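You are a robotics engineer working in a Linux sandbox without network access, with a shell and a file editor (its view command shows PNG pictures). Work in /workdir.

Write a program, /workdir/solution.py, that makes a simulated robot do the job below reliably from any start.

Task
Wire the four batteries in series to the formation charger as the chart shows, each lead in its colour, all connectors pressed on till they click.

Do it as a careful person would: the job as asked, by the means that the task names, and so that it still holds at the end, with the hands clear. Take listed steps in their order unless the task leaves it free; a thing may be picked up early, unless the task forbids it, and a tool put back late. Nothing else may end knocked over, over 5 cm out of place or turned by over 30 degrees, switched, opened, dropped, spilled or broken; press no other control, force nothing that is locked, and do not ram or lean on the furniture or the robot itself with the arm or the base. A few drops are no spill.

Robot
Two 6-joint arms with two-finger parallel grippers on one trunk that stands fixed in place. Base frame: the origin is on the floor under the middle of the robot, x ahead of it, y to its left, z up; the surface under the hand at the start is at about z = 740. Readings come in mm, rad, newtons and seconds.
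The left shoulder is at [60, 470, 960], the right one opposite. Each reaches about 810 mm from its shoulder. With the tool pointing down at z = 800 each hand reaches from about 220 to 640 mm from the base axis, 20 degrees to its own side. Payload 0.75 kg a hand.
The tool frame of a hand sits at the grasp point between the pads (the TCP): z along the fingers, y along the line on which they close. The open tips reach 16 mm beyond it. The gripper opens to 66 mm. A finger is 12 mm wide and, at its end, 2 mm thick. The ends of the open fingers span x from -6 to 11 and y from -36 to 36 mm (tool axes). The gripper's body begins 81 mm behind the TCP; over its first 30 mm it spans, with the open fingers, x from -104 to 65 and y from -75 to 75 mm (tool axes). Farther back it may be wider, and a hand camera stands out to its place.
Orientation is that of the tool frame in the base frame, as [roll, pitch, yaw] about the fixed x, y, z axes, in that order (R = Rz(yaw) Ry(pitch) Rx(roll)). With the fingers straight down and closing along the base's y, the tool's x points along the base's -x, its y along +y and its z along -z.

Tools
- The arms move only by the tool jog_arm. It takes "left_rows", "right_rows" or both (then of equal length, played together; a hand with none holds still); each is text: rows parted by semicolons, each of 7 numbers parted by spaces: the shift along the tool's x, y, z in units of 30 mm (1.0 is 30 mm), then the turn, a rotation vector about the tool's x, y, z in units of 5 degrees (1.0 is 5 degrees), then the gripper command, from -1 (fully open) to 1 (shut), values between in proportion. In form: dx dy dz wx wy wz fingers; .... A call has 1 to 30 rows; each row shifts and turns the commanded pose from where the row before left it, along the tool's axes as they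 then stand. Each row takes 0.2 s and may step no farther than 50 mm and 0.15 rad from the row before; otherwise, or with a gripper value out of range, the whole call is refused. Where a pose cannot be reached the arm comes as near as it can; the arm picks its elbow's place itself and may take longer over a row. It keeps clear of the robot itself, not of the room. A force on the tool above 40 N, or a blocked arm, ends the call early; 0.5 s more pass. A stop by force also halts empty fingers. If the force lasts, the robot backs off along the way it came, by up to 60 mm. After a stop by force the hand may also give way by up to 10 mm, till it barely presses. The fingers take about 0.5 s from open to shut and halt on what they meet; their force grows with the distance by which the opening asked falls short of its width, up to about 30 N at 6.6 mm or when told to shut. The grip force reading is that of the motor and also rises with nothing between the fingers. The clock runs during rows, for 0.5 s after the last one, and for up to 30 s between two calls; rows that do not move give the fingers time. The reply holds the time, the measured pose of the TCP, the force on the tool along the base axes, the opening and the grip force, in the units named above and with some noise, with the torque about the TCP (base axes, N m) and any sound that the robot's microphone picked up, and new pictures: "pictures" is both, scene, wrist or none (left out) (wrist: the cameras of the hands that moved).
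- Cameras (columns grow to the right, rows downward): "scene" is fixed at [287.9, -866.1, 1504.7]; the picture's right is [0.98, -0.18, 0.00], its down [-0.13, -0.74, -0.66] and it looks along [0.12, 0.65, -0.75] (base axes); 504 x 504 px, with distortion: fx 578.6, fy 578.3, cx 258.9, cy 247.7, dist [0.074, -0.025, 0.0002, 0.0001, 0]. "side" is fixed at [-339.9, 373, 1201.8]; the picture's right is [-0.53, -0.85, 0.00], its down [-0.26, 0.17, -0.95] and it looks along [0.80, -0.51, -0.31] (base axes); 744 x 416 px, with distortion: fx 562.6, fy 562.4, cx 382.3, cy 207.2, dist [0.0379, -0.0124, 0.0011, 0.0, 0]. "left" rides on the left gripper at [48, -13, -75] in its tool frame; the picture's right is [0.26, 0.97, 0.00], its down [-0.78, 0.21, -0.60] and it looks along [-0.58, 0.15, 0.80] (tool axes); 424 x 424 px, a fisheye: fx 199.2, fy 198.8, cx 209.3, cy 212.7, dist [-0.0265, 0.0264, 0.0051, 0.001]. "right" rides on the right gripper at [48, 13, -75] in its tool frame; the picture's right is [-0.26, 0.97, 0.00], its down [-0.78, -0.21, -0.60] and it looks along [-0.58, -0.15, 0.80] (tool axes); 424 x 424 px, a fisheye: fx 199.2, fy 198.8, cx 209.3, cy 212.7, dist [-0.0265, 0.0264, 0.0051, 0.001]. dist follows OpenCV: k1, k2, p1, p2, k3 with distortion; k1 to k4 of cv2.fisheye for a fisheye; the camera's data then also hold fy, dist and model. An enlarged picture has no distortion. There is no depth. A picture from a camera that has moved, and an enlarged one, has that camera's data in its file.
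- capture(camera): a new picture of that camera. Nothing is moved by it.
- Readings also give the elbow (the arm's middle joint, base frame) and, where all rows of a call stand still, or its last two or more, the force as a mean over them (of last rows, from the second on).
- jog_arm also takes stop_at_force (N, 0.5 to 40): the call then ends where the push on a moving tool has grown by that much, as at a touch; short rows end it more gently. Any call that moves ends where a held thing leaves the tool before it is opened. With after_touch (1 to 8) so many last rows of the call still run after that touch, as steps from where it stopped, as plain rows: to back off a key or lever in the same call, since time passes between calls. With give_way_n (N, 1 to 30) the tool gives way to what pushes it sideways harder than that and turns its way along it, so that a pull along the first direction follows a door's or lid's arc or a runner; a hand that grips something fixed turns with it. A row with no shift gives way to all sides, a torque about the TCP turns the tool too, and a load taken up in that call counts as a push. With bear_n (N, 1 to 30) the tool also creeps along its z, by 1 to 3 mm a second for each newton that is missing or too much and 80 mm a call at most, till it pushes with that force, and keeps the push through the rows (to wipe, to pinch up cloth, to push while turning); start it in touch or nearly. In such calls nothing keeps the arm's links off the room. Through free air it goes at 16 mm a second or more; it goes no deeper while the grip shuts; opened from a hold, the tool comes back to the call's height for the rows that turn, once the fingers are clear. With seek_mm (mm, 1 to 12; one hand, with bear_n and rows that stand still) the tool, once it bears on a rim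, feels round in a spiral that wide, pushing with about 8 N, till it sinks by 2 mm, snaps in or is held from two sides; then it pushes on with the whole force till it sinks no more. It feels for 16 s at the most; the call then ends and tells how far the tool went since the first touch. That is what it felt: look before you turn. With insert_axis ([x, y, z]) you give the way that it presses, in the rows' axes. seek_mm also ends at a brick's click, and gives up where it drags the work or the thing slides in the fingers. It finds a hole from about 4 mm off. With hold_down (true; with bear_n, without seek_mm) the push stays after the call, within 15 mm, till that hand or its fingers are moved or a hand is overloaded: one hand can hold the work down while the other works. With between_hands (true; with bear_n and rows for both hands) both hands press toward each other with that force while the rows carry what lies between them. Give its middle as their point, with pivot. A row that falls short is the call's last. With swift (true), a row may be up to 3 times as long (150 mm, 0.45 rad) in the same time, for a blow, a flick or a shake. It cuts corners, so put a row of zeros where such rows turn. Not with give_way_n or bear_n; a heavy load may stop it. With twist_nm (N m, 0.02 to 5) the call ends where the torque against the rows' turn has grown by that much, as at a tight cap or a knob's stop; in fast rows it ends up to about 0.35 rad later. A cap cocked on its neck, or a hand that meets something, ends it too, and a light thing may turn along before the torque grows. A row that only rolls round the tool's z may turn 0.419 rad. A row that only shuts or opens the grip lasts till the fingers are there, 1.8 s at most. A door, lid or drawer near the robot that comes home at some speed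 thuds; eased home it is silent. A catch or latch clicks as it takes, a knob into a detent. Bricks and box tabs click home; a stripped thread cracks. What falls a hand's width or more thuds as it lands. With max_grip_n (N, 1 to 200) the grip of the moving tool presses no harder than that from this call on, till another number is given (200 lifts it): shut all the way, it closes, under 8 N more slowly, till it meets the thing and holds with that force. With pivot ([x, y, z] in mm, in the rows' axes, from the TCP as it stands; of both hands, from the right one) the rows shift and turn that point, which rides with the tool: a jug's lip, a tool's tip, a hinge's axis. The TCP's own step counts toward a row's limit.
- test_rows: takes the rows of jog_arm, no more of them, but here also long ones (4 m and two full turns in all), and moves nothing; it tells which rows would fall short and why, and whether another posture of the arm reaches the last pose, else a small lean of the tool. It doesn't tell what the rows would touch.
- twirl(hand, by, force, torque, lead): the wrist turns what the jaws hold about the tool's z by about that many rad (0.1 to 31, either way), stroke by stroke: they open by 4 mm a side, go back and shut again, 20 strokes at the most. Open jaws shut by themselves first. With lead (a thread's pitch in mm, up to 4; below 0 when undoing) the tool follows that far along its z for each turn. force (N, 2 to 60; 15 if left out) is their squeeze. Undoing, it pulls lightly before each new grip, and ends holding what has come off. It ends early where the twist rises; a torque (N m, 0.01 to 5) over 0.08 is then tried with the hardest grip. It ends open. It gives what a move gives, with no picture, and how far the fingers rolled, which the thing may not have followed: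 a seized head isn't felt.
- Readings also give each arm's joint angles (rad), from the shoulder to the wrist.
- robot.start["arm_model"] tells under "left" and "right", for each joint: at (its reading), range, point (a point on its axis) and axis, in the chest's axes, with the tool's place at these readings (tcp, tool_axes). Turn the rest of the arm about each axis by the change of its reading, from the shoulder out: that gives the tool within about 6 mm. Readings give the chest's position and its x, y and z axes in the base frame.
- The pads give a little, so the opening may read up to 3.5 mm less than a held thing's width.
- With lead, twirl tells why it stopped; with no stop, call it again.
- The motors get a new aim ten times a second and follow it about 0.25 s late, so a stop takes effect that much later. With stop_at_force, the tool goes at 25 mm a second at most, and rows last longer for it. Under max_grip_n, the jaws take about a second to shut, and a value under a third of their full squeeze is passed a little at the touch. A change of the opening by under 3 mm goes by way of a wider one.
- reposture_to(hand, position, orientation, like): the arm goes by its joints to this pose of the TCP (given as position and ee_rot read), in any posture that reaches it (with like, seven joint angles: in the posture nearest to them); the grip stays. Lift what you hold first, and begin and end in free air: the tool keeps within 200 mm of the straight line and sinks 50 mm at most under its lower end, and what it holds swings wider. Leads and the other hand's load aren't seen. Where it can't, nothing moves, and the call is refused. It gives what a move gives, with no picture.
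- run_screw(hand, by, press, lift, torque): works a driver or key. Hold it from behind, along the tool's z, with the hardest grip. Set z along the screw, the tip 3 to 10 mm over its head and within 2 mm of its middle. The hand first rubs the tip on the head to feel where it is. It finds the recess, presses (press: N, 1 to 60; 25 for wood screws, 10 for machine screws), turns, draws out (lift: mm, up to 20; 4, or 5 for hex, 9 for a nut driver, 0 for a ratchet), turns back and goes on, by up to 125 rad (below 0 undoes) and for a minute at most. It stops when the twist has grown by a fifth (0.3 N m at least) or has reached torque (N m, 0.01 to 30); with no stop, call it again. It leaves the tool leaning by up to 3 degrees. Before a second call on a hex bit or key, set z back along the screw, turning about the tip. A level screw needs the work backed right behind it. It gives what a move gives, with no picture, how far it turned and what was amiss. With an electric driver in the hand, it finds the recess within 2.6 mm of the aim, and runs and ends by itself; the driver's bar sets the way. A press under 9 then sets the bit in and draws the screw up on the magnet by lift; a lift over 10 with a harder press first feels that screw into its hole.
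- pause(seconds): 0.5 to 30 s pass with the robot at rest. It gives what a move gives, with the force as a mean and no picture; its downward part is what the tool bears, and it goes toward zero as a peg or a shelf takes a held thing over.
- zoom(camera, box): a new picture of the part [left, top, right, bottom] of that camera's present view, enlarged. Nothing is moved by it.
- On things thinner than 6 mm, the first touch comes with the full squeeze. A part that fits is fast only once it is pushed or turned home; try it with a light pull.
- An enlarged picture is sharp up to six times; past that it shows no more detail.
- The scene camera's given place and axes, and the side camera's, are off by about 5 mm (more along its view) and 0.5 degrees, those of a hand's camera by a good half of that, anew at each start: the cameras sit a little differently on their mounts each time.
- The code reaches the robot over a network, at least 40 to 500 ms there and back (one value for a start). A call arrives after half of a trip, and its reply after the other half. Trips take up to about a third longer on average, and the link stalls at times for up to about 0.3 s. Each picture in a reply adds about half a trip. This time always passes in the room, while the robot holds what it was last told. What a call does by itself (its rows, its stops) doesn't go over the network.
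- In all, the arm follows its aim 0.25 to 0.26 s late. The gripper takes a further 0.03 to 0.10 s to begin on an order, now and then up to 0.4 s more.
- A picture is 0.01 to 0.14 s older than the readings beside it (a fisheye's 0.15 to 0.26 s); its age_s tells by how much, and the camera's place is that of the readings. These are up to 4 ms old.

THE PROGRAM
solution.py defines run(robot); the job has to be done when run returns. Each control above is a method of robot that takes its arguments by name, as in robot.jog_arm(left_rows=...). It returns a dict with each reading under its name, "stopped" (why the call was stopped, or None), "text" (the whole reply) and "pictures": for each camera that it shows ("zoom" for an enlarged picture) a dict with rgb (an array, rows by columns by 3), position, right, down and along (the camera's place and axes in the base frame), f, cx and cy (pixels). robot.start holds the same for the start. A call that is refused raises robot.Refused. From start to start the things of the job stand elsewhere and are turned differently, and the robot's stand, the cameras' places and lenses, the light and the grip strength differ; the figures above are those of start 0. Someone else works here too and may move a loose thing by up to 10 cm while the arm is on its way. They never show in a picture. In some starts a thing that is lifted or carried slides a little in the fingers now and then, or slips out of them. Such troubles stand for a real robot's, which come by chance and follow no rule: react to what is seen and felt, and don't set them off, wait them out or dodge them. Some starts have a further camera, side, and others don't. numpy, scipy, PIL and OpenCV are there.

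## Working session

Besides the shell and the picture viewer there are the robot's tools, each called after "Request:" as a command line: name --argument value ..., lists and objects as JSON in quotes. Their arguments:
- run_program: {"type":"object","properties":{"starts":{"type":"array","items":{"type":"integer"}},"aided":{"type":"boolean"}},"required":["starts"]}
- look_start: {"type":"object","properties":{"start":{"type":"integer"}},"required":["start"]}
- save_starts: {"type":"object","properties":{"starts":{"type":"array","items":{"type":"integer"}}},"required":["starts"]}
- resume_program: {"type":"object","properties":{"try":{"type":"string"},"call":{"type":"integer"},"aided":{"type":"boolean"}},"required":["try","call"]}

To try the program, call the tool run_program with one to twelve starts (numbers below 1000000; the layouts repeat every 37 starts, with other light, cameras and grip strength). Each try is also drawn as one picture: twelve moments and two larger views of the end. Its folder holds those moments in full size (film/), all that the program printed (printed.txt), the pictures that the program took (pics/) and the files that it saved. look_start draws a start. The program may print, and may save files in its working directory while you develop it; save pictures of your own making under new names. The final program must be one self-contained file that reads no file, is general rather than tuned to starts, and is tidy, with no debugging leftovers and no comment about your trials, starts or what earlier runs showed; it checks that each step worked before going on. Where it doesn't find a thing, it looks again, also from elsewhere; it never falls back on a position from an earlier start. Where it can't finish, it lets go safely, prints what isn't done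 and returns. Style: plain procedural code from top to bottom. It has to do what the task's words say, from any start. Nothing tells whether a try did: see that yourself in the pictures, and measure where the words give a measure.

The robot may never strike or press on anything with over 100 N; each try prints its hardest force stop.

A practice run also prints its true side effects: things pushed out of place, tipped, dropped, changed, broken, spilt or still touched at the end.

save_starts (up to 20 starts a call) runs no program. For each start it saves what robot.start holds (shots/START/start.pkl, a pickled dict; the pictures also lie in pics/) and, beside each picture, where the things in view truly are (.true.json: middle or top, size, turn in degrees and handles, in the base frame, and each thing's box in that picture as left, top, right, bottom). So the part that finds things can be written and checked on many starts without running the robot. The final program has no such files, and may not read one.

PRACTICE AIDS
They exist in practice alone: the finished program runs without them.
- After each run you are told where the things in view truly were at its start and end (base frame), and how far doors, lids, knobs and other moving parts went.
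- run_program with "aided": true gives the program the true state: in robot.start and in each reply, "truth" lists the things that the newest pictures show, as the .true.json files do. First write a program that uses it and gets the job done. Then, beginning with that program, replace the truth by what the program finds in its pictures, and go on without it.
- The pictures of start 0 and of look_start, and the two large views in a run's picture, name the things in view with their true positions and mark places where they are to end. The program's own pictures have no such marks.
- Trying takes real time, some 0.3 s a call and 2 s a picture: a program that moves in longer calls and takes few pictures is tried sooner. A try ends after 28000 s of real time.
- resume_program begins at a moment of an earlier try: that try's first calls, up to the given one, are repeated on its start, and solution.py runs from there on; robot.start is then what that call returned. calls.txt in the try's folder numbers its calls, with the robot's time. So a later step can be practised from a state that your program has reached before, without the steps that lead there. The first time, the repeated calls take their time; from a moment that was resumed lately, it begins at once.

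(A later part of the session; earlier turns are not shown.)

```bash
cd /workdir; ls runs/020_start1 | head -40; sed -n 105,116p runs/020_start1/calls.txt | cut -c1-600
```

```text
0084_find_black.pkl
0091_exam.pkl
0095_last.pkl
0105_hand.pkl
0117_hand.pkl
0127_hand.pkl
0163_find_blue.pkl
0163_find_red.pkl
0169_exam.pkl
0173_last.pkl
0183_hand.pkl
calls.txt
film
film.png
fol.pkl
log.txt
pics
printed.txt
solution.py
105 262.7 s zoom
106 266.2 s jog_arm
107 267.9 s jog_arm
108 269.4 s jog_arm
109 270.6 s jog_arm
110 271.9 s jog_arm
111 273.1 s jog_arm
112 274.6 s jog_arm
113 277.8 s jog_arm
114 279.6 s jog_arm
115 280.0 s zoom
116 282.3 s jog_arm
```

```bash
cd /workdir; grep -l "seek_mm" runs/*/solution.py | sed 's/_start.*//' | uniq -c; grep -l "max_grip_n" runs/*/solution.py | sed 's/_start.*//' | uniq -c; ls runs | sed 's/_start.*//' | uniq -c | tr '\n' ' '; for r in $(grep -l "seek_mm" runs/*/solution.py | head -3); do grep -n "seek_mm" $r | cut -c1-260; done
```

```text
      4 runs/009
      1 003       1 004       1 005       1 006       4 007       3 008       4 009       1 010       2 011       2 012       6 013       2 014       2 015       2 016       2 017      12 018       1 019      12 020 89:        r=robot.jog_arm(left_rows='0 0 0 0 0 0 1;0 0 0 0 0 0 1',bear_n=[20,20,30,12][v%4],seek_mm=6,pictures='wrist'); print(r['text'][:1500]); print({k:v for k,v in r.items() if k not in('text','pictures','truth')}); print(held(r)); S['r']=r; S[h]=pose(h)
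89:        r=robot.jog_arm(left_rows='0 0 0 0 0 0 1;0 0 0 0 0 0 1',bear_n=[20,20,30,12][v%4],seek_mm=6,pictures='wrist'); print(r['text'][:1500]); print({k:v for k,v in r.items() if k not in('text','pictures','truth')}); print(held(r)); S['r']=r; S[h]=pose(h)
89:        r=robot.jog_arm(left_rows='0 0 0 0 0 0 1;0 0 0 0 0 0 1',bear_n=[20,20,30,12][v%4],seek_mm=6,pictures='wrist'); print(r['text'][:1500]); print({k:v for k,v in r.items() if k not in('text','pictures','truth')}); print(held(r)); S['r']=r; S[h]=pose(h)
```

```bash
cd /workdir; cat src/c_see.py
```

```text
# ---------------------------------------------------------------- seeing

def ramp(value, low, high):
    return np.clip((value - low) / (high - low), 0, 1)


def hand_mask(view):
    """The pixels that show the hand itself, or lie outside the fisheye's circle."""
    hand = np.zeros(view.rgb.shape[:2], np.uint8)
    local = place(inverse(view.pose) @ view.tool, finger_points(view.width, 0.8)).reshape(2, len(FINGER_DEPTHS), 6, 3)
    for finger in local:
        for part in zip(finger, finger[1:]):
            if np.vstack(part)[:, 2].min() > 1:
                cv2.fillConvexPoly(hand, cv2.convexHull(np.clip(pixels(view, np.vstack(part)), -9000, 9000).round().astype(np.int32)), 255)
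    if view.fisheye is not None:
        v, u = np.indices(hand.shape)
        hand[(np.hypot(u - view.middle[0], v - view.middle[1]) > 1.02 * view.focal[0]) | (v > view.middle[1] + 0.7 * view.focal[1])] = 255
    return hand


def classify(view):
    """Adds maps to a picture: of the hand, of what lies behind each pixel, and from 0 to 255 of the colours."""
    origin, uv = view.pose[:3, 3], np.indices(view.rgb.shape[:2])[::-1].transpose(1, 2, 0)
    view.hand = hand_mask(view)
    view.reach = np.minimum(fixture_range(origin, rays(view, uv)), 5000).astype(np.float32)
    ground = place(inverse(world.fixture), on_level(view, uv, TABLE))[..., :2]
    bare = (view.reach == 5000) & np.all((ground > BENCH[0]) & (ground < BENCH[1]), -1)
    view.bare = 255 * cv2.erode(bare.astype(np.uint8), np.ones((3, 3)))
    rgb = view.rgb.astype(np.float32)
    smooth = cv2.GaussianBlur(rgb, (0, 0), 1.2)
    table = smooth[bare & (view.hand == 0) & (ground[..., 0] < 220)]
    if len(table) > 3000:
        view.arm.table_colour = np.median(table[table[:, 1] >= np.percentile(table[:, 1], 55)], axis=0)
    r, g, b = np.moveaxis((rgb if view.fisheye is not None else smooth) / view.arm.table_colour, 2, 0)
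    tint = np.moveaxis(smooth / view.arm.table_colour, 2, 0)
    greenness = tint[1] - (tint[0] + tint[2]) / 2
    maps = {'red': ramp((r - g) / (r + g + 0.1), 0.14, 0.36), 'blue': ramp((b - r) / (b + r + 0.1), 0.08, 0.26),
            'black': ramp(np.maximum(g + 2.5 * np.clip(greenness, -0.06, 0.03), np.maximum(r, b) - 0.15), 0.72, 0.42),
            'table': (abs(tint[0] - tint[1]) < 0.08 * tint[1]) & (abs(tint[2] - tint[1]) < 0.08 * tint[1]) & (g > 0.6),
            'chart': (greenness < -0.08 * tint[1]) & (g > 0.7) & (abs(r - b) < 0.25)}
    view.maps = {name: (255.0 * value).astype(np.uint8) for name, value in maps.items()}
    return view


def sample(image, uv, outside=0):
    """The image's values at these pixels."""
    flat = np.clip(uv, -99, 9999).reshape(-1, 2).astype(np.float32)
    parts = [cv2.remap(image, flat[None, k:k + 30000], None, cv2.INTER_LINEAR, borderValue=outside)[0] for k in range(0, len(flat), 30000)]
    return np.concatenate(parts).reshape(uv.shape[:-1] + image.shape[2:])


def fixture_range(origin, directions):
    """How far rays run before they meet the tray, the batteries or the charger."""
    start, way = place(inverse(world.fixture), origin), directions @ world.fixture[:3, :3] + 1e-9
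    reach = np.full(way.shape[:-1], np.inf)
    for low, high in BLOCKS:
        a, b = (low - start) / way, (high - start) / way
        enter, leave = np.minimum(a, b).max(-1), np.maximum(a, b).min(-1)
        reach = np.where((enter < leave) & (enter > 0), np.minimum(reach, enter), reach)
    return reach


def sightings(view, points):
    """For each point its pixel and distance, whether nothing hides it, and whether bare table lies behind it."""
    local = (points - view.pose[:3, 3]) @ view.pose[:3, :3]
    uv, distance = pixels(view, local), norm(local)
    visible = (sample(view.hand, uv, 255) < 20) & (sample(view.reach, uv) > distance) & (local[..., 2] > 0.3 * distance)
    return uv, distance, visible, sample(view.bare, uv) > 200


def spot_connectors(views, colour, points):
    """The points round which every view shows a lump of this colour as thick as a connector."""
    pro, contra, clear, total = np.zeros((4, len(points)))
    for view in views:
        uv, distance, visible, bare = sightings(view, points)
        mask = ((view.maps[colour] > 110) | (view.hand > 0)).astype(np.uint8)
        size = (sample(cv2.distanceTransform(mask, cv2.DIST_L2, 5), uv) + 0.3) * distance / view.focal[0]
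        visible &= distance < 2.3 * view.focal[0]
        pro += visible & (size >= 6.5)
        contra += visible & (size < 4.5)
        clear += visible & bare & (size >= 6.5) & (size < 17)
        total += visible * np.minimum(size, 11)
    score = np.where((pro >= 2) & (clear >= 1) & (contra <= 0.2 * pro), total / np.maximum(pro + contra, 1) + 0.2 * np.minimum(clear, 5), 0)
    found = []
    while score.max(initial=0) > 0:
        near = norm(points - points[score.argmax()])
        found.append(points[(near < 8) & (score > score.max() - 1)].mean(0))
        score[near < 19] = 0
    return found


def evidence(views, colour, middle, radius, step):
    """Rays round `middle`, how much of the colour each shows, and how much that counts."""
    a, b = combinations(*[np.arange(-radius, radius + 0.1, step)] * 2)
    disc = np.column_stack([a, b])[np.hypot(a, b) <= radius]
    parts = []
    for view in views:
        origin = view.pose[:3, 3]
        across = unit(np.cross(middle - origin, view.pose[:3, 1]))
        points = middle + disc @ np.array([across, unit(np.cross(across, middle - origin))])
        uv, distance, visible, bare = sightings(view, points + 8 * unit(origin - points))
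        shown = sample(view.maps[colour], uv) / 255
        weight = np.where(bare | (colour == 'red'), 1 - 0.35 * shown, 1 - shown) * min(1, 1.2 * view.focal[0] / distance.mean())
        parts.append(np.column_stack([np.broadcast_to(origin, points.shape), unit(points - origin), shown, weight])[visible & (weight > 0.05)])
    parts = np.vstack(parts)
    return Record(origin=parts[:, :3], way=parts[:, 3:6], shown=parts[:, 6], weight=parts[:, 7], step=step)


def cylinder_outline(seen, middle, axis, radius, length):
    """How far each ray passes outside a cylinder's outline."""
    offset = seen.origin - middle
    offset = offset - seen.way * np.einsum('ij,ij->i', offset, seen.way)[:, None]
    cosine = abs(seen.way @ axis)[:, None]
    sine = np.sqrt(np.maximum(1 - cosine ** 2, 1e-8))
    along = abs(offset @ axis)[:, None] / sine
    across = np.sqrt(np.maximum(np.einsum('ij,ij->i', offset, offset)[:, None] - along ** 2, 0))
    angle = np.linspace(0, np.pi / 2, 7)
    support = length / 2 * sine * np.sin(angle) + radius * np.sqrt(np.cos(angle) ** 2 + (cosine * np.sin(angle)) ** 2)
    return (across * np.cos(angle) + along * np.sin(angle) - support).max(1)


def misfit(seen, T, softness, boot=True):
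    """The weighted differences between a connector at the pose T and what the rays show."""
    outside = cylinder_outline(seen, place(T, (0, 0, HEIGHT / 2)), T[:3, 2], RADIUS - 0.2, HEIGHT - 0.2)
    if boot:
        outside = np.minimum(outside, cylinder_outline(seen, place(T, (BOOT_END - 5, 0, BOOT_LEVEL)), T[:3, 0], BOOT_RADIUS, 10))
    return (0.5 - 0.5 * np.tanh(outside / softness) - seen.shown) * seen.weight * seen.step


def refine(seen, T, softness, boot, prior):
    """The pose near T that fits best, and its cost; `prior` gives further residuals for a pose."""
    centre = pose((0, 0, HEIGHT / 2))

    def moved(x):
        return T @ centre @ nudge(x * (1, 1, 1, 0.07, 0.07, 0.07)) @ inverse(centre)

    fit = least_squares(lambda x: np.concatenate([misfit(seen, moved(x), softness, boot), prior(moved(x)), 0.03 * x]),
                        np.zeros(6), max_nfev=14, ftol=1e-4, xtol=1e-3)
    return moved(fit.x), 2 * fit.cost


def on_table(T):
    """A residual that draws a connector's lowest point to the table, as long as it is near."""
    lowest = place(T, (0, 0, HEIGHT / 2))[2] - HEIGHT / 2 * abs(T[2, 2]) - RADIUS * np.sqrt(max(1 - T[2, 2] ** 2, 0) + 1e-4)
    return [3 * np.arctan((lowest - TABLE) / 2)]


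def fit_connector(views, colour, middle):
    """The pose of the connector near `middle`, whether it stands, lies or leans."""
    seen = evidence(views, colour, middle, 28, 2.0)
    if len(seen.shown) < 300:
        return None
    lying = [pose((*middle[:2], max(TABLE + RADIUS, middle[2] - 3)), turn(2, heading) @ turn(1, np.pi / 2)) for heading in np.radians([0, 45, 90, 135])]
    starts = [T @ pose((0, 0, -HEIGHT / 2)) for T in lying + [pose((*middle[:2], max(TABLE + HEIGHT / 2, middle[2])))]]
    T = min((refine(seen, T, 1.8, False, on_table) for T in starts), key=lambda fit: fit[1])[0]
    seen = evidence(views, colour, place(T, (0, 0, HEIGHT / 2)), 26, 1.0)
    T = refine(seen, T, 0.8, False, on_table)[0]
    fits = []
    for end in (T, T @ pose((0, 0, HEIGHT), turn(0, np.pi))):
        rolled = [end @ pose(R=turn(2, angle)) for angle in np.radians(np.arange(0, 360, 12))]
        fits.append(refine(seen, min(rolled, key=lambda T: np.sum(misfit(seen, T, 0.8) ** 2)), 0.6, True, on_table))
    (T, cost), (other, other_cost) = sorted(fits, key=lambda fit: fit[1] + 60 * (fit[0][2, 2] < -0.7))
    return Record(colour=colour, pose=T, middle=place(T, (0, 0, HEIGHT / 2)), margin=abs(other_cost - cost), flaw=flaw(seen, T),
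                  partner=None, cable=None)


def flaw(seen, T):
    """The share of a connector's inside that isn't its colour, plus that of a band round it that is."""
    outside = cylinder_outline(seen, place(T, (0, 0, HEIGHT / 2)), T[:3, 2], RADIUS, HEIGHT)
    inner, band = outside < -1.2, (outside > 1.2) & (outside < 5)
    if inner.sum() * seen.step ** 2 < 150 or band.sum() * seen.step ** 2 < 80:
        return 9.0
    return 4 * np.average(1 - seen.shown[inner], weights=seen.weight[inner]) + np.average(seen.shown[band], weights=seen.weight[band])


def cable_doubt(views, colour, points):
    """From 0 to 1, how much the pictures speak against a cable at each of these points."""
    against, count = 0.1, 0.4
    for view in views:
        uv, distance, visible, bare = sightings(view, points)
        doubt = ramp(sample(view.gaps, uv) * distance / view.focal[0], 0.3, 3.5)
        weight = visible * np.minimum(1, (1.3 * view.focal[0] / distance) ** 2) * np.where(bare | (colour == 'red'), 1, doubt)
        against, count = against + weight * doubt, count + weight
    local = place(inverse(world.fixture), points)
    solid = np.min([points[:, 2] - TABLE] + [box_distance(local, low, high) for low, high in BLOCKS], axis=0) < 0.5
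    return np.where(solid, 3.0, against / count)


def trace_cables(views, colour, ends):
    """The cable that fits the pictures best between any two of these connectors: its cost and its course, by pair."""
    for view in views:
        view.gaps = cv2.distanceTransform((view.maps[colour] < 70).astype(np.uint8), cv2.DIST_L2, 5)
    angle = np.radians(np.arange(0, 360, 15))
    rings = [place(end.pose, turn(2, angle) @ (CABLE_ROOT, 0, BOOT_LEVEL)) for end in ends]
    ring_costs = [4 * cable_doubt(views, colour, ring) + 0.6 * (1 - np.cos(angle)) for ring in rings]
    bend, around = (np.append(v, 0) for v in combinations([0.13, 0.3, 0.6], np.radians(np.arange(0, 360, 60))))
    steps, cables = 27, {}
    for first, ring in enumerate(rings):
        root, heading, rise = combinations(np.argsort(ring_costs[first])[:8], np.radians(np.arange(0, 360, 20)), np.radians(np.arange(-60, 90, 20)))
        course, way, cost = ring[root, None], (turn(2, heading) @ turn(1, -rise))[:, :, 0], ring_costs[first][root]
        for count in range(1, steps + 2):
            across, spin = unit(np.cross(way, UP) + 1e-6), (around + count)[:, None, None]
            ways = (np.cos(bend)[:, None, None] * way
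                    + np.sin(bend)[:, None, None] * (np.cos(spin) * across + np.sin(spin) * np.cross(across, way))).reshape(-1, 3)
            parents = np.tile(np.arange(len(way)), len(bend))
            points = course[parents, -1] + CABLE_LENGTH / steps * ways
            inside = np.min([norm(points - end.middle) for end in ends], axis=0) < 13
            costs = cost[parents] + np.repeat(1.6 * bend ** 2, len(way)) + cable_doubt(views, colour, points) + 0.2 * inside
            order = np.argsort(costs)[:5000]
            keep = order[np.sort(np.unique(np.round(np.hstack([points / 4, ways * 1.6])[order]), axis=0, return_index=True)[1])[:600]]
            course, way, cost = np.concatenate([course[parents[keep]], points[keep, None]], 1), ways[keep], costs[keep]
            for second in range(len(ends)) if count >= steps - 1 else ():
                total = cost + (0.25 * np.maximum(norm(course[:, -1, None] - rings[second]) - 4, 0) + ring_costs[second]).min(1)
                pair = min(first, second), max(first, second)
                if second != first and total.min() < cables.get(pair, (np.inf,))[0]:
                    cables[pair] = total.min(), course[total.argmin()]
    return cables


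def pairings(members):
    """All ways to split these into pairs; of an odd number, one stays single."""
    if len(members) < 2:
        return [[]]
    ways = [[(members[0], other)] + rest for other in members[1:] for rest in pairings([m for m in members[1:] if m != other])]
    return ways + (pairings(members[1:]) if len(members) % 2 else [])


def find_chart(views):
    """Finds the chart's foot: a straight border with table before it and white board behind it."""
    x, y = np.arange(100, 420, 4.0), np.arange(-400, 500, 4.0)
    ground = place(world.fixture, np.column_stack(combinations(x, y, [TABLE])))
    board, table, count = np.zeros((3, len(ground)))
    for view in views:
        uv, _, visible, _ = sightings(view, ground)
        board += visible * sample(view.maps['chart'], uv) / 255
        table += visible * sample(view.maps['table'], uv) / 255
        count += visible
    board, table = ((v / np.maximum(count, 1)).reshape(len(x), len(y)).astype(np.float32) for v in (board, table))
    cx, cy, angle = combinations(np.arange(120, 330, 4.0), np.arange(-150, 250, 10.0), np.radians(np.arange(-30, 31, 2)))
    feet = pose(np.column_stack([cx, cy, 0 * cx]), turn(2, angle))
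    score = 0
    for image, depth in ((board, 7), (table, -7)):
        points = place(feet, [(depth, along, 0) for along in range(-200, 201, 20)])
        score = score + sample(image, (points[..., 1::-1] - (y[0], x[0])) / 4).mean(1)
    if score.max() > 1.1:
        world.chart, world.chart_width = world.fixture @ feet[score.argmax()], 235.0


def best_vantage(arm, target, distances, cost):
    q, sight = vantage_points(arm, target, distances)
    if not len(q):
        return None, np.inf
    costs = cost(sight) + 0.06 * abs(q[:, 3]) + 0.05 * abs(q - joints(arm)).max(1)
    return q[costs.argmin()], costs.min()


def survey(lookouts):
    """Pictures from above of these places of the table, each by the arm that is better placed."""
    views, targets = [], [place(world.fixture, (x, y, TABLE)) for x, y in lookouts]
    plans = []
    for target in targets:
        options = [(arm, *best_vantage(arm, target, [240, 290], lambda sight: sight[:, 2])) for arm in world.arms]
        plans.append(min(options, key=lambda option: option[2] + 0.0003 * norm(target - option[0].shoulder)))
    for arm, q, _ in sorted(plans, key=lambda plan: (plan[0].parked, plan[0].name)):
        make_way(arm)
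        arm.opening = FULL_OPENING
        if q is not None and travel(arm, q):
            views.append(classify(capture(arm)))
    return views


def find_connectors(views, colour, count):
    """Up to so many connectors of a colour that lie or stand on the table."""
    points = bench_spots(3) if count else np.zeros((0, 3))
    points = shifted_to(points, TABLE + 13)
    points = points[room_distance(points + 3 * UP, posts=False) > 8]
    fits = [fit_connector(views, colour, spot) for spot in spot_connectors(views, colour, points)[:count + 4]] if count else []
    found = []
    for fit in sorted(filter(None, fits), key=lambda fit: fit.flaw):
        if fit.flaw < 1.6 and all(norm(fit.middle - other.middle) > 18 for other in found):
            found.append(fit)
    return found[:count]


def inspect(arm, target, count=3):
    """Enlarged pictures of `target` from directions that differ, if possible with bare table behind it."""
    q, sight = vantage_points(arm, target, [150, 190], room=22)
    cameras = place(forward(arm, q), arm.mount[:3, 3])
    hidden = np.zeros(len(q))
    for offset in ((18, 0, 0), (-18, 0, 0), (0, 18, 0), (0, -18, 0), (0, 0, 18)):
        blocked = fixture_range(cameras, unit(target + offset - cameras))
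        hidden += np.where(blocked < norm(target - cameras), 1.0, 0.25 * np.isfinite(blocked))
    views, used = [], []
    while len(used) < count and len(q):
        apart = np.min([norm(sight - other) for other in used], axis=0) if used else -sight[:, 2]
        k = np.argmin(0.4 * hidden - np.minimum(apart, 0.85 if used else 1) + 0.1 * abs(q[:, 3]) + 0.08 * abs(q - joints(arm)).max(1))
        used.append(sight[k])
        if travel(arm, q[k], 30):
            views.append(close_up(arm, target, 48))
    return views


def examine(arm, connector):
    """Improves a connector's pose from close by; tells whether it is still there."""
    make_way(arm)
    arm.opening = FULL_OPENING
    fit = fit_connector(inspect(arm, connector.middle), connector.colour, connector.middle)
    if fit is None or fit.flaw > 1.3 or norm(fit.middle - connector.middle) > 14:
        return False
    connector.pose, connector.middle, connector.flaw = fit.pose, fit.middle, fit.flaw
    return True


def last_look(arm, connector):
    """The pose of the connector before the fingers, or None if it is gone."""
    seen = evidence([close_up(arm, connector.middle, 34)], connector.colour, connector.middle, 26, 0.8)
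    if len(seen.shown) < 300:
        return connector.pose
    start = inverse(connector.pose)

    def prior(T):
        return np.append(1.5 * (place(T, (0, 0, HEIGHT / 2)) - connector.middle), 60 * Rotation.from_matrix((start @ T)[:3, :3]).as_rotvec())

    T = refine(seen, connector.pose, 0.6, True, prior)[0]
    moved = norm(place(T, (0, 0, HEIGHT / 2)) - connector.middle) > 4
    return None if moved or flaw(seen, T) > max(1.2, connector.flaw + 0.6) else T


def look_in_hand(arm, colour, held):
    """The held connector's pose in the tool's frame."""
    now = tool(arm)
    middle = place(now @ held, (0, 0, HEIGHT / 2))
    seen = evidence([close_up(arm, middle, 32)], colour, middle, 28, 0.7)
    pinch = (0, 0, (PINCH - held[:3, 3]) @ held[:3, 2])

    def prior(T):
        local = inverse(now) @ T
        slid = place(local, pinch) - place(held, pinch)
        spin = Rotation.from_matrix(held[:3, :3].T @ local[:3, :3]).as_rotvec()
        return np.concatenate([[3 * slid[1], 150 * local[1, 2]], 2 * np.arctan(slid[::2] / 2), np.arctan(spin / 0.15)])

    fits = []
    for slide, pivot in ((0, 0), (0, 0.4), (0, -0.4), (5, 0), (-5, 0)):
        start = now @ pose(PINCH, turn(1, pivot)) @ pose(-PINCH) @ held @ pose((0, 0, slide))
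        fits.append(refine(seen, refine(seen, start, 1.2, True, prior)[0], 0.4, True, prior))
    T = min(fits, key=lambda fit: fit[1])[0]
    return centred(inverse(now) @ T) if flaw(seen, T) < 1.5 else held
```

```bash
cd /workdir; sed -n 60,100p runs/009_start*/solution.py 2>/dev/null | head -60 | cut -c1-240; ls -d runs/009*; for d in runs/009*; do echo == $d; cut -c1-420 $d/printed.txt | grep -iE "seek|felt|sank|snap|spiral|gave|slid" | head -4; done
```

```text
    print(os.getcwd(),sys.argv,os.cpu_count(),[k for k in r])
    v={157.8:0}.get(round(float(r['pictures']['scene']['position'][0]),1),None)
    import re; m=re.search(r'start(\d+)',os.getcwd()); 
    v=int(m.group(1))//37 if m else (0 if v==0 else 1+int(abs(r['pictures']['scene']['position'][0])*10)%3)
    print('variant',v)
    move('right',[300,-400,1050],DOWN)
    T=[t for t in cons(r,'red')]; print(T)
    c=np.array([274,216,756.]); R=ori(-100,0)
    move(h,[330,300,950],DOWN)
    r=move(h,c+[0,0,100],R,g=-1,pictures='wrist')
    r=move(h,c+[0,0,45],R,g=-1,pictures='wrist',hold=3)
    # fingertip true place from the connector's place in the picture
    p=r['pictures'][h]; f=p['rgb'].astype(float); M=((f[...,0]>1.6*f[...,1])&(f[...,0]>1.6*f[...,2])&(f[...,0]>50)).astype(np.uint8)
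    M=cv2.morphologyEx(M,cv2.MORPH_OPEN,cv2.getStructuringElement(cv2.MORPH_ELLIPSE,(19,19)))
    n,l,st,cen=cv2.connectedComponentsWithStats(M); k=1+np.argmin(np.hypot(*(cen[1:]-[212,200]).T))
    x=(cen[k]-[p['cx'],p['cy']])/p['f']; t=np.hypot(*x); d=np.r_[x/t*np.sin(t),np.cos(t)]@np.array([p['right'],p['down'],p['along']])
    X=np.array(p['position'])+d*(107*np.pi*0+ (2*np.sqrt(np.pi)*0)+ (757-p['position'][2])/d[2]); print('seen at',X)
    r=move(h,[X[0],X[1],762],R,step=10,hold=3); show(h)
    r=move(h,g=1); show(h)
    r=move(h,c+[20,0,120],step=10)
    P=np.array([363,119.,866.])+[[0,0,0],[3,0,0],[0,-4,0],[-2,2,0]][v%4]
    r=move(h,P+[0,0,15],ori(-60,0),step=10,pictures='wrist'); show(h); print(held(r))
    for k in range(4):
        r=move(h,S[h][0]+(P-held(r)['centre']),step=10,pictures='wrist',hold=2); show(h); print(held(r))
    if v==0:
      for k in range(12):
        r=move(h,S[h][0]+[0,0,-3],hold=2,pictures='wrist'); show(h); print(r['left_mean force'],held(r))
        if 'click' in r['text']: print(r['text']); break
    else:
        r=robot.jog_arm(left_rows='0 0 0 0 0 0 1;0 0 0 0 0 0 1',bear_n=[20,20,30,12][v%4],seek_mm=6,pictures='wrist'); print(r['text'][:1500]); print({k:v for k,v in r.items() if k not in('text','pictures','truth')}); print(held(r)); S['r']
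    r=move(h,g=-0.4,pictures='wrist',hold=3); print(held(r)); show(h)
    r=move(h,S[h][0]+[0,0,100],pictures='both'); print(held(r))
import numpy as np, pickle, cv2
from scipy.spatial.transform import Rotation as Rot
np.set_printoptions(precision=2,suppress=True,linewidth=200)
S={}
DOWN=np.diag([-1.,1,-1])
def Rz(a): return Rot.from_euler('z',a,degrees=True).as_matrix()
def Ry(a): return Rot.from_euler('y',a,degrees=True).as_matrix()
def Rx(a): return Rot.from_euler('x',a,degrees=True).as_matrix()
def ori(yaw,tilt): return Rz(yaw)@Ry(-tilt)@DOWN
runs/009_start129
runs/009_start18
runs/009_start55
runs/009_start92
== runs/009_start129
== runs/009_start18
== runs/009_start55
== runs/009_start92
stopped in row 2 (left hand): it sank and bears again, or is held from two sides; the commanded pose is now the measured one
{'stopped': 'stopped in row 2 (left hand): it sank and bears again, or is held from two sides; the commanded pose is now the measured one', 'time': 35.2, 'left_position': [374.2, 98.8, 843.9], 'left_ee_rot': [3.133, 0.061, 2.103], 'left_ft_force': [-1.8, 2.1, 4.5], 'left_mean force': [-0.02, -1.22, 12.5], 'left_wrist_torque': [-0.05, -0.09, 0.0], 'left_width': 16.4, 'left_finger_force': 23.9, 'left_joint angles': [0.
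```

```bash
cd /workdir; cat src/b_air.py; cat src/b_cal.py
```

```text
# ---------------------------------------------------------------- keeping clear

def finger_points(opening, margin=0.0):
    """Points on the fingers' surfaces in the tool's frame, by finger, by depth behind the tip and round the section."""
    side, depth, across, outward = combinations([-1, 1], FINGER_DEPTHS, [0, 0.5, 1], [0, 1])
    back, front = -2.2 - 0.32 * depth - margin, 8 + 0.18 * depth + np.interp(depth, [55, 68], [0, 7]) + margin
    inner, outer = opening / 2 + 0.08 * depth - margin, opening / 2 + 2.3 + 0.38 * depth + margin
    return np.column_stack([back + across * (front - back), side * (inner + outward * (outer - inner)), 16 - depth + margin * (depth == 0)])


def body_balls(arm):
    """Balls (x, y, z, radius) that cover the gripper's rail, motor and cameras, in the tool's frame."""
    rail = [(x, y, -98, 18) for x in (-10, 10) for y in range(-60, 61, 20)]
    roots = [(x, y, -72, 16) for x in (-10, 10) for y in (-40, -20, 20, 40)]
    big_camera = [(x, y, z, 23) for x, z in ((-108, -127), (-78, -146), (-50, -150)) for y in (-10, 10)]
    return np.array(rail + roots + big_camera + [(54, 14 * arm.side, -83, 15), (0, 0, -135, 42), (0, 0, -185, 50)], float)


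def box_distance(points, low, high):
    out = np.maximum(np.subtract(low, points), np.subtract(points, high))
    return norm(np.maximum(out, 0)) + np.minimum(out.max(-1), 0)


def pillar_distance(points, x, y, radius, top):
    out = np.stack([np.hypot(points[..., 0] - x, points[..., 1] - y) - radius, points[..., 2] - top], -1)
    return norm(np.maximum(out, 0)) + np.minimum(out.max(-1), 0)


def rod_distance(points, a, b, radius):
    part = np.clip((points - a) @ (b - a) / max((b - a) @ (b - a), 1e-6), 0, 1)
    return norm(points - a - part[..., None] * (b - a)) - radius


def room_distance(points, spare=None, posts=True):
    """How far points are from all that stands fast; the post named `spare` doesn't count."""
    distances = [points[..., 2] - TABLE, box_distance(points, (-400, -900, 0), (195, 900, 838))]
    distances += [pillar_distance(points, *arm.shoulder[:2], 95, 1000) for arm in world.arms]
    if world.fixture is not None:
        local = place(inverse(world.fixture), points)
        distances += [box_distance(local, low, high) for low, high in BLOCKS + NEIGHBOURS]
        for name, (x, y) in POSTS.items() if posts else ():
            distances.append(pillar_distance(local, x, y, 12.5, POST_FOOT + 0.5))
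            if name != spare:
                distances.append(pillar_distance(local, x, y, *((14, POST_FOOT + 35) if name in world.plugged else (6, POST_TOP))))
    if world.chart is not None:
        local = place(inverse(world.chart), points)
        board = 0.94 * local[..., 0] - 0.34 * (local[..., 2] - TABLE)
        distances.append(np.maximum(box_distance(local, (0, -world.chart_width, 0), (210, world.chart_width, 1012)), -board))
    return np.min(distances, axis=0)


def loose_distance(points, spare=None):
    """How far points are from the connectors that lie about, but for `spare`."""
    distances = [np.full(points.shape[:-1], 500.0)]
    for other in world.loose:
        if other is not spare:
            distances += [rod_distance(points, *place(other.pose, [(0, 0, 7), (0, 0, 26)]), 13),
                          rod_distance(points, *place(other.pose, [(0, 0, 20), (18, 0, 20)]), 4)]
    return np.min(distances, axis=0)


def body_clearance(arm, q, post=None, spare=None):
    """The least gap between the room and the gripper's body or the forearm."""
    elbow, wrist, T = chain(arm, q)
    balls = body_balls(arm)
    forearm = wrist[..., None, :] + np.linspace(0.15, 0.75, 4)[:, None] * (elbow - wrist)[..., None, :]
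    points = np.concatenate([place(T, balls[:, :3]), forearm], -2)
    gaps = np.minimum(room_distance(points, post), loose_distance(points, spare))
    return (gaps - np.append(balls[:, 3], [42] * 4)).min(-1)


def finger_clearance(T, opening, post=None, spare=None):
    points = place(T, finger_points(opening))
    return np.minimum(room_distance(points, post), loose_distance(points, spare)).min(-1)


def clearance(arm, q):
    """The least gap between the room and the arm."""
    tips = place(forward(arm, q), finger_points(arm.opening)[1::6])
    return np.minimum(body_clearance(arm, q), np.minimum(room_distance(tips), loose_distance(tips)).min(-1) - 5)


def between(corners):
    """A joint path through these joint angles, in small steps."""
    return np.vstack([np.linspace(a, b, int(abs(b - a).max() / 0.04) + 2) for a, b in zip(corners, corners[1:])])


def travel(arm, goal, room=45.0):
    """Takes the empty hand to these joint angles, as high over everything as needed."""
    start, best = joints(arm), None
    for lift in (0, 0.1, 0.2, 0.35, 0.5, 0.7):
        rise = np.array([0, -lift, 0, 0, 0, 0])
        path = between([start, np.maximum(start + rise, JOINT_LOW), np.maximum(goal + rise, JOINT_LOW), goal])
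        gaps, tips = clearance(arm, path), forward(arm, path)[:, :3, 3]
        needed = np.minimum(room, np.minimum(gaps[0] + 0.3 * norm(tips - tips[0]), gaps[-1] + 0.3 * norm(tips - tips[-1])))
        lack = (needed - gaps).max()
        if best is None or lack < best[0] - 1:
            best = lack, path, gaps.min() - min(gaps[0], gaps[-1], 10)
        if lack < 3:
            break
    return best[2] > -3 and follow(arm, best[1], 45.0, rest=2)


def park(arm):
    arm.parked = arm.parked or travel(arm, solve(arm, pose(arm.shoulder + (260, 0, 110), DOWN)))


def make_way(arm):
    """Parks the other arm."""
    park(world.arms[arm is world.arms[0]])


def vantage_points(arm, target, distances, room=30.0):
    """Joint angles from which the hand's camera has `target` in free view, and the lines of sight."""
    heading, tilt, roll, distance = combinations(np.radians(np.arange(0, 360, 20)), np.radians([-40, -25, -12, 0, 15, 30, 45]),
                                                 np.radians([-35, -18, 0, 18, 35]), distances)
    R = turn(2, heading) @ turn(1, -tilt) @ turn(0, roll) @ DOWN
    sight = R @ unit(np.array([-0.24, -0.08 * arm.side, 0.97]))
    q = solve(arm, pose(target - R @ arm.mount[:3, 3] - distance[:, None] * sight, R))
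    good = (slack(arm, q) > 0.08) & (q[:, 4] > 0.45) & (sight[:, 2] < -0.55) & (abs(q[:, 3]) < 1.3)
    good[good] = clearance(arm, q[good]) > room
    return q[good], sight[good]


# ---------------------------------------------------------------- calibration

def find_caps(view):
    """The middles of the yellow spots that are as large as a vent cap."""
    rgb = view.rgb.astype(np.float32)
    yellow = np.minimum(rgb[..., 0], rgb[..., 1]) - rgb[..., 2]
    peak = cv2.dilate(cv2.GaussianBlur(yellow, (0, 0), 0.8), np.ones((9, 9)))
    mask = (yellow > 0.15 * (rgb.max(2) + 10)) & (yellow > 25) & (yellow > 0.55 * peak)
    _, _, stats, uv = cv2.connectedComponentsWithStats(mask.astype(np.uint8), connectivity=4)
    uv, area = uv[1:], stats[1:, 4]
    steep = np.clip(-rays(view, uv)[:, 2], 0.01, 1)
    distance = (view.pose[2, 3] - CAPS[0, 2]) / steep
    expected = (133 * steep + 39 * np.sqrt(1 - steep ** 2)) * (view.focal[0] / distance) ** 2
    return uv[(steep > 0.4) & (area > 6) & (area > 0.55 * expected) & (area < 1.9 * expected)]


def match_caps(view, reach):
    """Pairs the yellow spots with the pattern of caps, within `reach` of where it is expected."""
    uv = find_caps(view)
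    if len(uv) < 12:
        return None
    frame = pose() if world.fixture is None else world.fixture
    spots = place(inverse(frame), on_level(view, uv, CAPS[0, 2]))[:, :2]
    tree = cKDTree(spots)
    scale, angle, spot, cap = combinations(np.linspace(0.88, 1.12, 5), np.radians(np.arange(-24, 25, 3)), np.arange(len(uv)), [0, 6, 12, 18])
    R = turn(2, angle)[:, :2, :2] * scale[:, None, None]
    guesses = (CAPS[None, :, :2] - CAPS[cap, None, :2]) @ np.swapaxes(R, 1, 2) + spots[spot, None]
    guesses = guesses[norm(guesses.mean(1)) < reach]
    if not len(guesses):
        return None
    distance, nearest = tree.query(guesses)
    best = None
    for k in np.argsort(-np.clip(1 - (distance / 7) ** 2, 0, 1).sum(1))[:40:4]:
        good, partner, x = distance[k] < 7, nearest[k], np.zeros(6)
        caps = place(frame, np.column_stack([CAPS[:, :2] + guesses[k].mean(0), CAPS[:, 2]]))
        middle = caps.mean(0)
        for tolerance in (5, 3, 2):
            if good.sum() < 8:
                break
            x = least_squares(lambda x: np.append(project(view, middle + place(nudge(x), caps[good] - middle)) - uv[partner[good]],
                                                  x / (100, 100, 50, 0.3, 0.3, 1)), x, loss='soft_l1').x
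            moved = middle + place(nudge(x), caps - middle)
            miss, partner = cKDTree(rays(view, uv)).query(unit(moved - view.pose[:3, 3]))
            good = miss * norm(moved - view.pose[:3, 3]) < tolerance
        else:
            if best is None or good.sum() > len(best.marks):
                best = Record(view=view, marks=CAPS[good], uv=uv[partner[good]], middle=moved.mean(0), caps=True)
    return best if best is not None and len(best.marks) >= 12 else None


def match_posts(view):
    """Finds the bright tops of the posts near where they are expected."""
    across = np.arange(-13, 13.1, 0.25)
    patch, hand = np.column_stack(combinations(across, across, [POST_TOP])), hand_mask(view)
    radius = norm(patch[:, :2]).reshape(len(across), -1)[24:-24, 24:-24]
    disc, ring = ramp(radius, 5.0, 4.4), ramp(radius, 7.0, 6.5) - ramp(radius, 5.0, 4.4)
    pattern = (disc / disc.sum() - 0.5 * ring / ring.sum()).astype(np.float32)
    marks, uv = [], []
    for x, y in POSTS.values():
        points = place(world.fixture, patch + (x, y, 0))
        way, at = points.mean(0) - view.pose[:3, 3], project(view, points)
        if way[2] < -0.6 * norm(way) and norm(way) < 270 and sample(hand, at, 255).mean() < 20:
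            score = cv2.matchTemplate(sample(view.rgb, at).min(1).reshape(len(across), -1).astype(np.float32), pattern, cv2.TM_CCORR)
            off = (np.array(np.unravel_index(score.argmax(), score.shape)) - 24) / 4
            if abs(off).max() < 5.5 and score.max() > 70:
                marks.append((x, y, POST_TOP))
                uv.append(project(view, place(world.fixture, np.append(off + (x, y), POST_TOP))))
    return Record(view=view, marks=np.array(marks), uv=np.array(uv), caps=False) if marks else None


def calibrate():
    """Fits the joints' offsets, the cameras' mounts, the tray's place and the caps' seeming height to all marks seen so far."""
    spread = np.concatenate([np.tile([0.04] * 6 + [2.0, 2.0, 3.0] + [0.005] * 3, 2), [300, 300, 0.02, 1.5]])
    prior = np.concatenate([np.zeros(24), world.matches[0].middle[:2], [0, 0]])

    def misses(x):
        for arm, part in zip(world.arms, (x[:12], x[12:24])):
            arm.offset, arm.mount_error = part[:6].copy(), part[6:].copy()
        world.fixture = pose((x[24], x[25], 0), turn(2, x[26]))
        for match in world.matches:
            aim_view(match.view)
            match.miss = project(match.view, place(world.fixture, match.marks + match.caps * x[27] * UP)) - match.uv
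        return np.concatenate([match.miss.ravel() / (0.65 if match.caps else 0.4) for match in world.matches] + [(x - prior) / spread])

    rough = least_squares(misses, prior, x_scale=spread, method='lm').x
    misses(least_squares(misses, rough, x_scale=spread, loss='soft_l1', max_nfev=12).x)
    errors = [np.median(norm(match.miss)) * match.caps for match in world.matches]
    if len(errors) > 4 and max(errors) > 1.3 + 2 * np.median(errors):
        del world.matches[np.argmax(errors)]
        calibrate()


def sight_fixture(arm, reach):
    """Takes a picture and, if it shows the caps, improves the calibration with it."""
    view = capture(arm)
    match = match_caps(view, reach)
    if match is not None:
        world.matches.append(match)
        calibrate()
    return view, match is not None


def find_fixture():
    """Looks over the table from several places till the caps are found."""
    left, right = world.arms
    for arm, x, y, heading in ((right, 400, -150, 0.3), (left, 400, 60, -0.3), (right, 450, -280, 0.3), (right, 350, -50, 0.5),
                               (left, 450, 200, -0.3), (right, 480, -120, 0.6), (left, 450, -20, -0.7)):
        travel(arm, solve(arm, pose((x, y, 1000), turn(2, heading) @ turn(1, -0.1) @ DOWN)))
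        if sight_fixture(arm, 2000)[1]:
            world.chart, world.chart_width = world.fixture @ pose((150, 0, 0)), 400.0
            return arm
        park(arm)
    return None


def varied_postures(arm, spot, distances, count):
    """Postures that differ as much as they can, from which the hand's camera looks down on a spot of the tray's frame."""
    q, sight = vantage_points(arm, place(world.fixture, (*spot, POST_FOOT)), distances, room=55)
    good = (sight[:, 2] < max(-0.85, np.percentile(sight[:, 2], 40))) & (abs(q[:, 5]) < 2.4)
    q, sight = q[good], sight[good]
    scaled = q * (3, 2, 2, 1, 1.5, 0.6)
    chosen = [np.argmin(sight[:, 2] + 0.3 * abs(q[:, 3]) + 0.3 * abs(q[:, 5]))]
    while len(chosen) < count:
        chosen.append(norm(scaled[:, None] - scaled[chosen]).min(1).argmax())
    return list(q[chosen])


def calibrate_arm(arm):
    """Calibrates an arm on the caps, then more finely on the posts; gives the pictures, or None if too few show the caps."""
    postures = varied_postures(arm, (0, -25 * arm.side), [190, 240], 14)
    views, found = [], 0
    for q in postures[:1] + sorted(postures[1:7], key=lambda q: q[5]) + postures[7:]:
        if found < 7 and travel(arm, q, 60):
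            view, seen = sight_fixture(arm, 70 if found < 3 else 25)
            views.append(view)
            found += seen
    if found < 4:
        return None
    for q in sorted(varied_postures(arm, (0, 190 if arm.name == 'left' else -90), [150, 190], 3), key=lambda q: -q[5]):
        if travel(arm, q, 60):
            views.append(capture(arm))
    for view in views:
        aim_view(view)
    world.matches += filter(None, map(match_posts, views))
    calibrate()
    return views
```

```bash
cd /workdir; for d in runs/009*; do echo == $d; tail -12 $d/printed.txt | cut -c1-330; done; cat runs/020_start13/printed.txt | cut -c1-300 | head -20
```

```text
== runs/009_start129
right_finger_force: 0.0
right_joint angles: [0.283, -0.353, 0.0, 1.967, 0.003, 1.531, 0.281]
right_elbow: [14.0, -482.9, 1262.0]
left joints allow a turn about the tool's z of: [2.793, -3.142]
chest position: [0.1, -0.3, 959.9]
chest axes: [[1.0, 0.0, 0.0], [0.0, 1.0, 0.0], [0.0, 0.0, 1.0]]
stops so far: 1, the hardest at 57 N
{'stopped': None, 'time': 39.0, 'left_position': [431.8, 42.3, 882.9], 'left_ee_rot': [-3.14, -0.017, 2.08], 'left_ft_force': [6.0, -5.8, -0.6], 'left_mean force': [7.58, -8.57, 0.25], 'left_wrist_torque': [0.06, 0.08, 0.0], 'left_width': 0.0, 'left_finger_force': 17.1, 'left_joint angles': [0.855, 0.89, 0.0, 0.747, -0.003, 1.52
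{'name': 'red connector', 'centre': [274.0, 216.0, 756.0], 'size': [22.0, 22.0, 33.0], 'yaw': 62.0, 'tilt': 0, 'foot_top_z': [740.0, 773.0]}
{'name': 'red connector', 'centre': [274.0, 216.0, 756.0], 'size': [22.0, 22.0, 33.0], 'yaw': 62.0, 'tilt': 0, 'foot_top_z': [740.0, 773.0]}
 40.9 cmd [431.8  42.3 882.9] [431.7, 42.4, 882.5] [-3.14, -0.017, 2.079] F [7.0, -9.5, 0.2] w 46.1 0.1 None []
{'name': 'red connector', 'centre': [274.0, 216.0, 756.0], 'size': [22.0, 22.0, 33.0], 'yaw': 62.0, 'tilt': 0, 'foot_top_z': [740.0, 773.0]}
== runs/009_start18
[1.62, -1.19, 6.63] {'name': 'red connector', 'centre': [364.0, 117.0, 852.0], 'size': [22.0, 22.0, 33.0], 'yaw': 97.0, 'tilt': 12, 'foot_top_z': [833.0, 871.0]}
 37.7 cmd [360. 115. 857.] [365.3, 111.7, 879.3] [3.133, 0.04, 2.108] F [0.8, 0.0, 10.6] w 20.5 33.1 None []
[0.51, -0.46, 10.28] {'name': 'red connector', 'centre': [365.0, 116.0, 852.0], 'size': [22.0, 22.0, 33.0], 'yaw': 96.0, 'tilt': 14, 'foot_top_z': [832.0, 871.0]}
 39.0 cmd [360. 115. 854.] [365.8, 111.0, 878.5] [3.131, 0.043, 2.108] F [0.2, 0.7, 14.3] w 20.4 33.0 None []
[-0.83, 0.23, 13.83] {'name': 'red connector', 'centre': [365.0, 116.0, 851.0], 'size': [22.0, 22.0, 33.0], 'yaw': 96.0, 'tilt': 16, 'foot_top_z': [831.0, 871.0]}
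 40.4 cmd [360. 115. 851.] [366.3, 110.0, 878.0] [3.131, 0.051, 2.108] F [-1.2, 1.5, 18.3] w 20.4 32.8 None []
[0.01, 0.18, 17.01] {'name': 'red connector', 'centre': [365.0, 116.0, 851.0], 'size': [22.0, 22.0, 33.0], 'yaw': 95.0, 'tilt': 18, 'foot_top_z': [831.0, 871.0]}
 41.7 cmd [360. 115. 848.] [366.8, 109.7, 877.6] [3.131, 0.052, 2.108] F [-1.3, 1.8, 20.0] w 20.4 32.9 None []
[-1.72, 2.5, 19.25] {'name': 'red connector', 'centre': [366.0, 115.0, 851.0], 'size': [22.0, 22.0, 33.0], 'yaw': 95.0, 'tilt': 20, 'foot_top_z': [830.0, 871.0]}
{'name': 'red connector', 'centre': [365.0, 116.0, 852.0], 'size': [22.0, 22.0, 33.0], 'yaw': 96.0, 'tilt': 14, 'foot_top_z': [832.0, 871.0]}
 44.2 cmd [360. 115. 848.] [366.5, 110.0, 877.8] [3.129, 0.05, 2.107] F [-1.3, 1.9, 0.0] w 46.4 0.0 None []
{'name': 'red connector', 'centre': [365.0, 116.0, 852.0], 'size': [22.0, 22.0, 33.0], 'yaw': 96.0, 'tilt': 14, 'foot_top_z': [832.0, 871.0]}
== runs/009_start55
right_finger_force: 0.0
right_joint angles: [0.278, -0.358, 0.0, 1.979, 0.007, 1.525, 0.283]
right_elbow: [12.1, -484.1, 1262.0]
left joints allow a turn about the tool's z of: [2.793, -3.142]
chest position: [0.0, 0.1, 959.9]
chest axes: [[1.0, 0.0, 0.0], [0.0, 1.0, 0.0], [0.0, 0.0, 1.0]]
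stops so far: 1, the hardest at 40 N
{'stopped': None, 'time': 39.1, 'left_position': [435.2, 44.5, 877.7], 'left_ee_rot': [-3.14, -0.017, 2.085], 'left_ft_force': [5.1, -6.0, -0.4], 'left_mean force': [7.23, -8.43, 0.17], 'left_wrist_torque': [0.05, 0.09, 0.06], 'left_width': 0.0, 'left_finger_force': 17.2, 'left_joint angles': [0.848, 0.897, 0.0, 0.749, -0.002, 1
{'name': 'red connector', 'centre': [274.0, 216.0, 756.0], 'size': [22.0, 22.0, 33.0], 'yaw': 62.0, 'tilt': 0, 'foot_top_z': [740.0, 773.0]}
{'name': 'red connector', 'centre': [274.0, 216.0, 756.0], 'size': [22.0, 22.0, 33.0], 'yaw': 62.0, 'tilt': 0, 'foot_top_z': [740.0, 773.0]}
 40.9 cmd [435.2  44.5 877.7] [434.8, 44.5, 876.7] [-3.138, -0.019, 2.086] F [7.3, -8.5, -0.6] w 46.4 0.0 None []
{'name': 'red connector', 'centre': [274.0, 216.0, 756.0], 'size': [22.0, 22.0, 33.0], 'yaw': 62.0, 'tilt': 0, 'foot_top_z': [740.0, 773.0]}
== runs/009_start92
right_elbow: [13.0, -483.0, 1262.2]
left joints allow a turn about the tool's z of: [2.793, -3.142]
the left tool went since the first touch: [8.4, -8.6, -40.0]
chest position: [-0.2, -0.0, 960.0]
chest axes: [[1.0, 0.0, 0.0001], [0.0, 1.0, 0.0], [-0.0001, 0.0, 1.0]]
stops so far: 1, the hardest at 40 N
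stopped in row 2 (left hand): it sank and bears again, or is held from two sides; the commanded pose is now the measured one
{'stopped': 'stopped in row 2 (left hand): it sank and bears again, or is held from two sides; the commanded pose is now the measured one', 'time': 35.2, 'left_position': [374.2, 98.8, 843.9], 'left_ee_rot': [3.133, 0.061, 2.103], 'left_ft_force': [-1.8, 2.1, 4.5], 'left_mean force': [-0.02, -1.22, 12.5], 'left_wrist_torque': [-
{'name': 'red connector', 'centre': [368.0, 113.0, 851.0], 'size': [22.0, 22.0, 33.0], 'yaw': 81.0, 'tilt': 32, 'foot_top_z': [829.0, 873.0]}
{'name': 'red connector', 'centre': [368.0, 114.0, 852.0], 'size': [22.0, 22.0, 33.0], 'yaw': 82.0, 'tilt': 28, 'foot_top_z': [830.0, 874.0]}
 37.2 cmd [374.2  98.8 843.9] [374.1, 98.8, 844.0] [3.135, 0.061, 2.103] F [-2.7, 1.2, 0.2] w 46.2 0.0 None []
{'name': 'red connector', 'centre': [368.0, 114.0, 852.0], 'size': [22.0, 22.0, 33.0], 'yaw': 82.0, 'tilt': 28, 'foot_top_z': [831.0, 874.0]}
```

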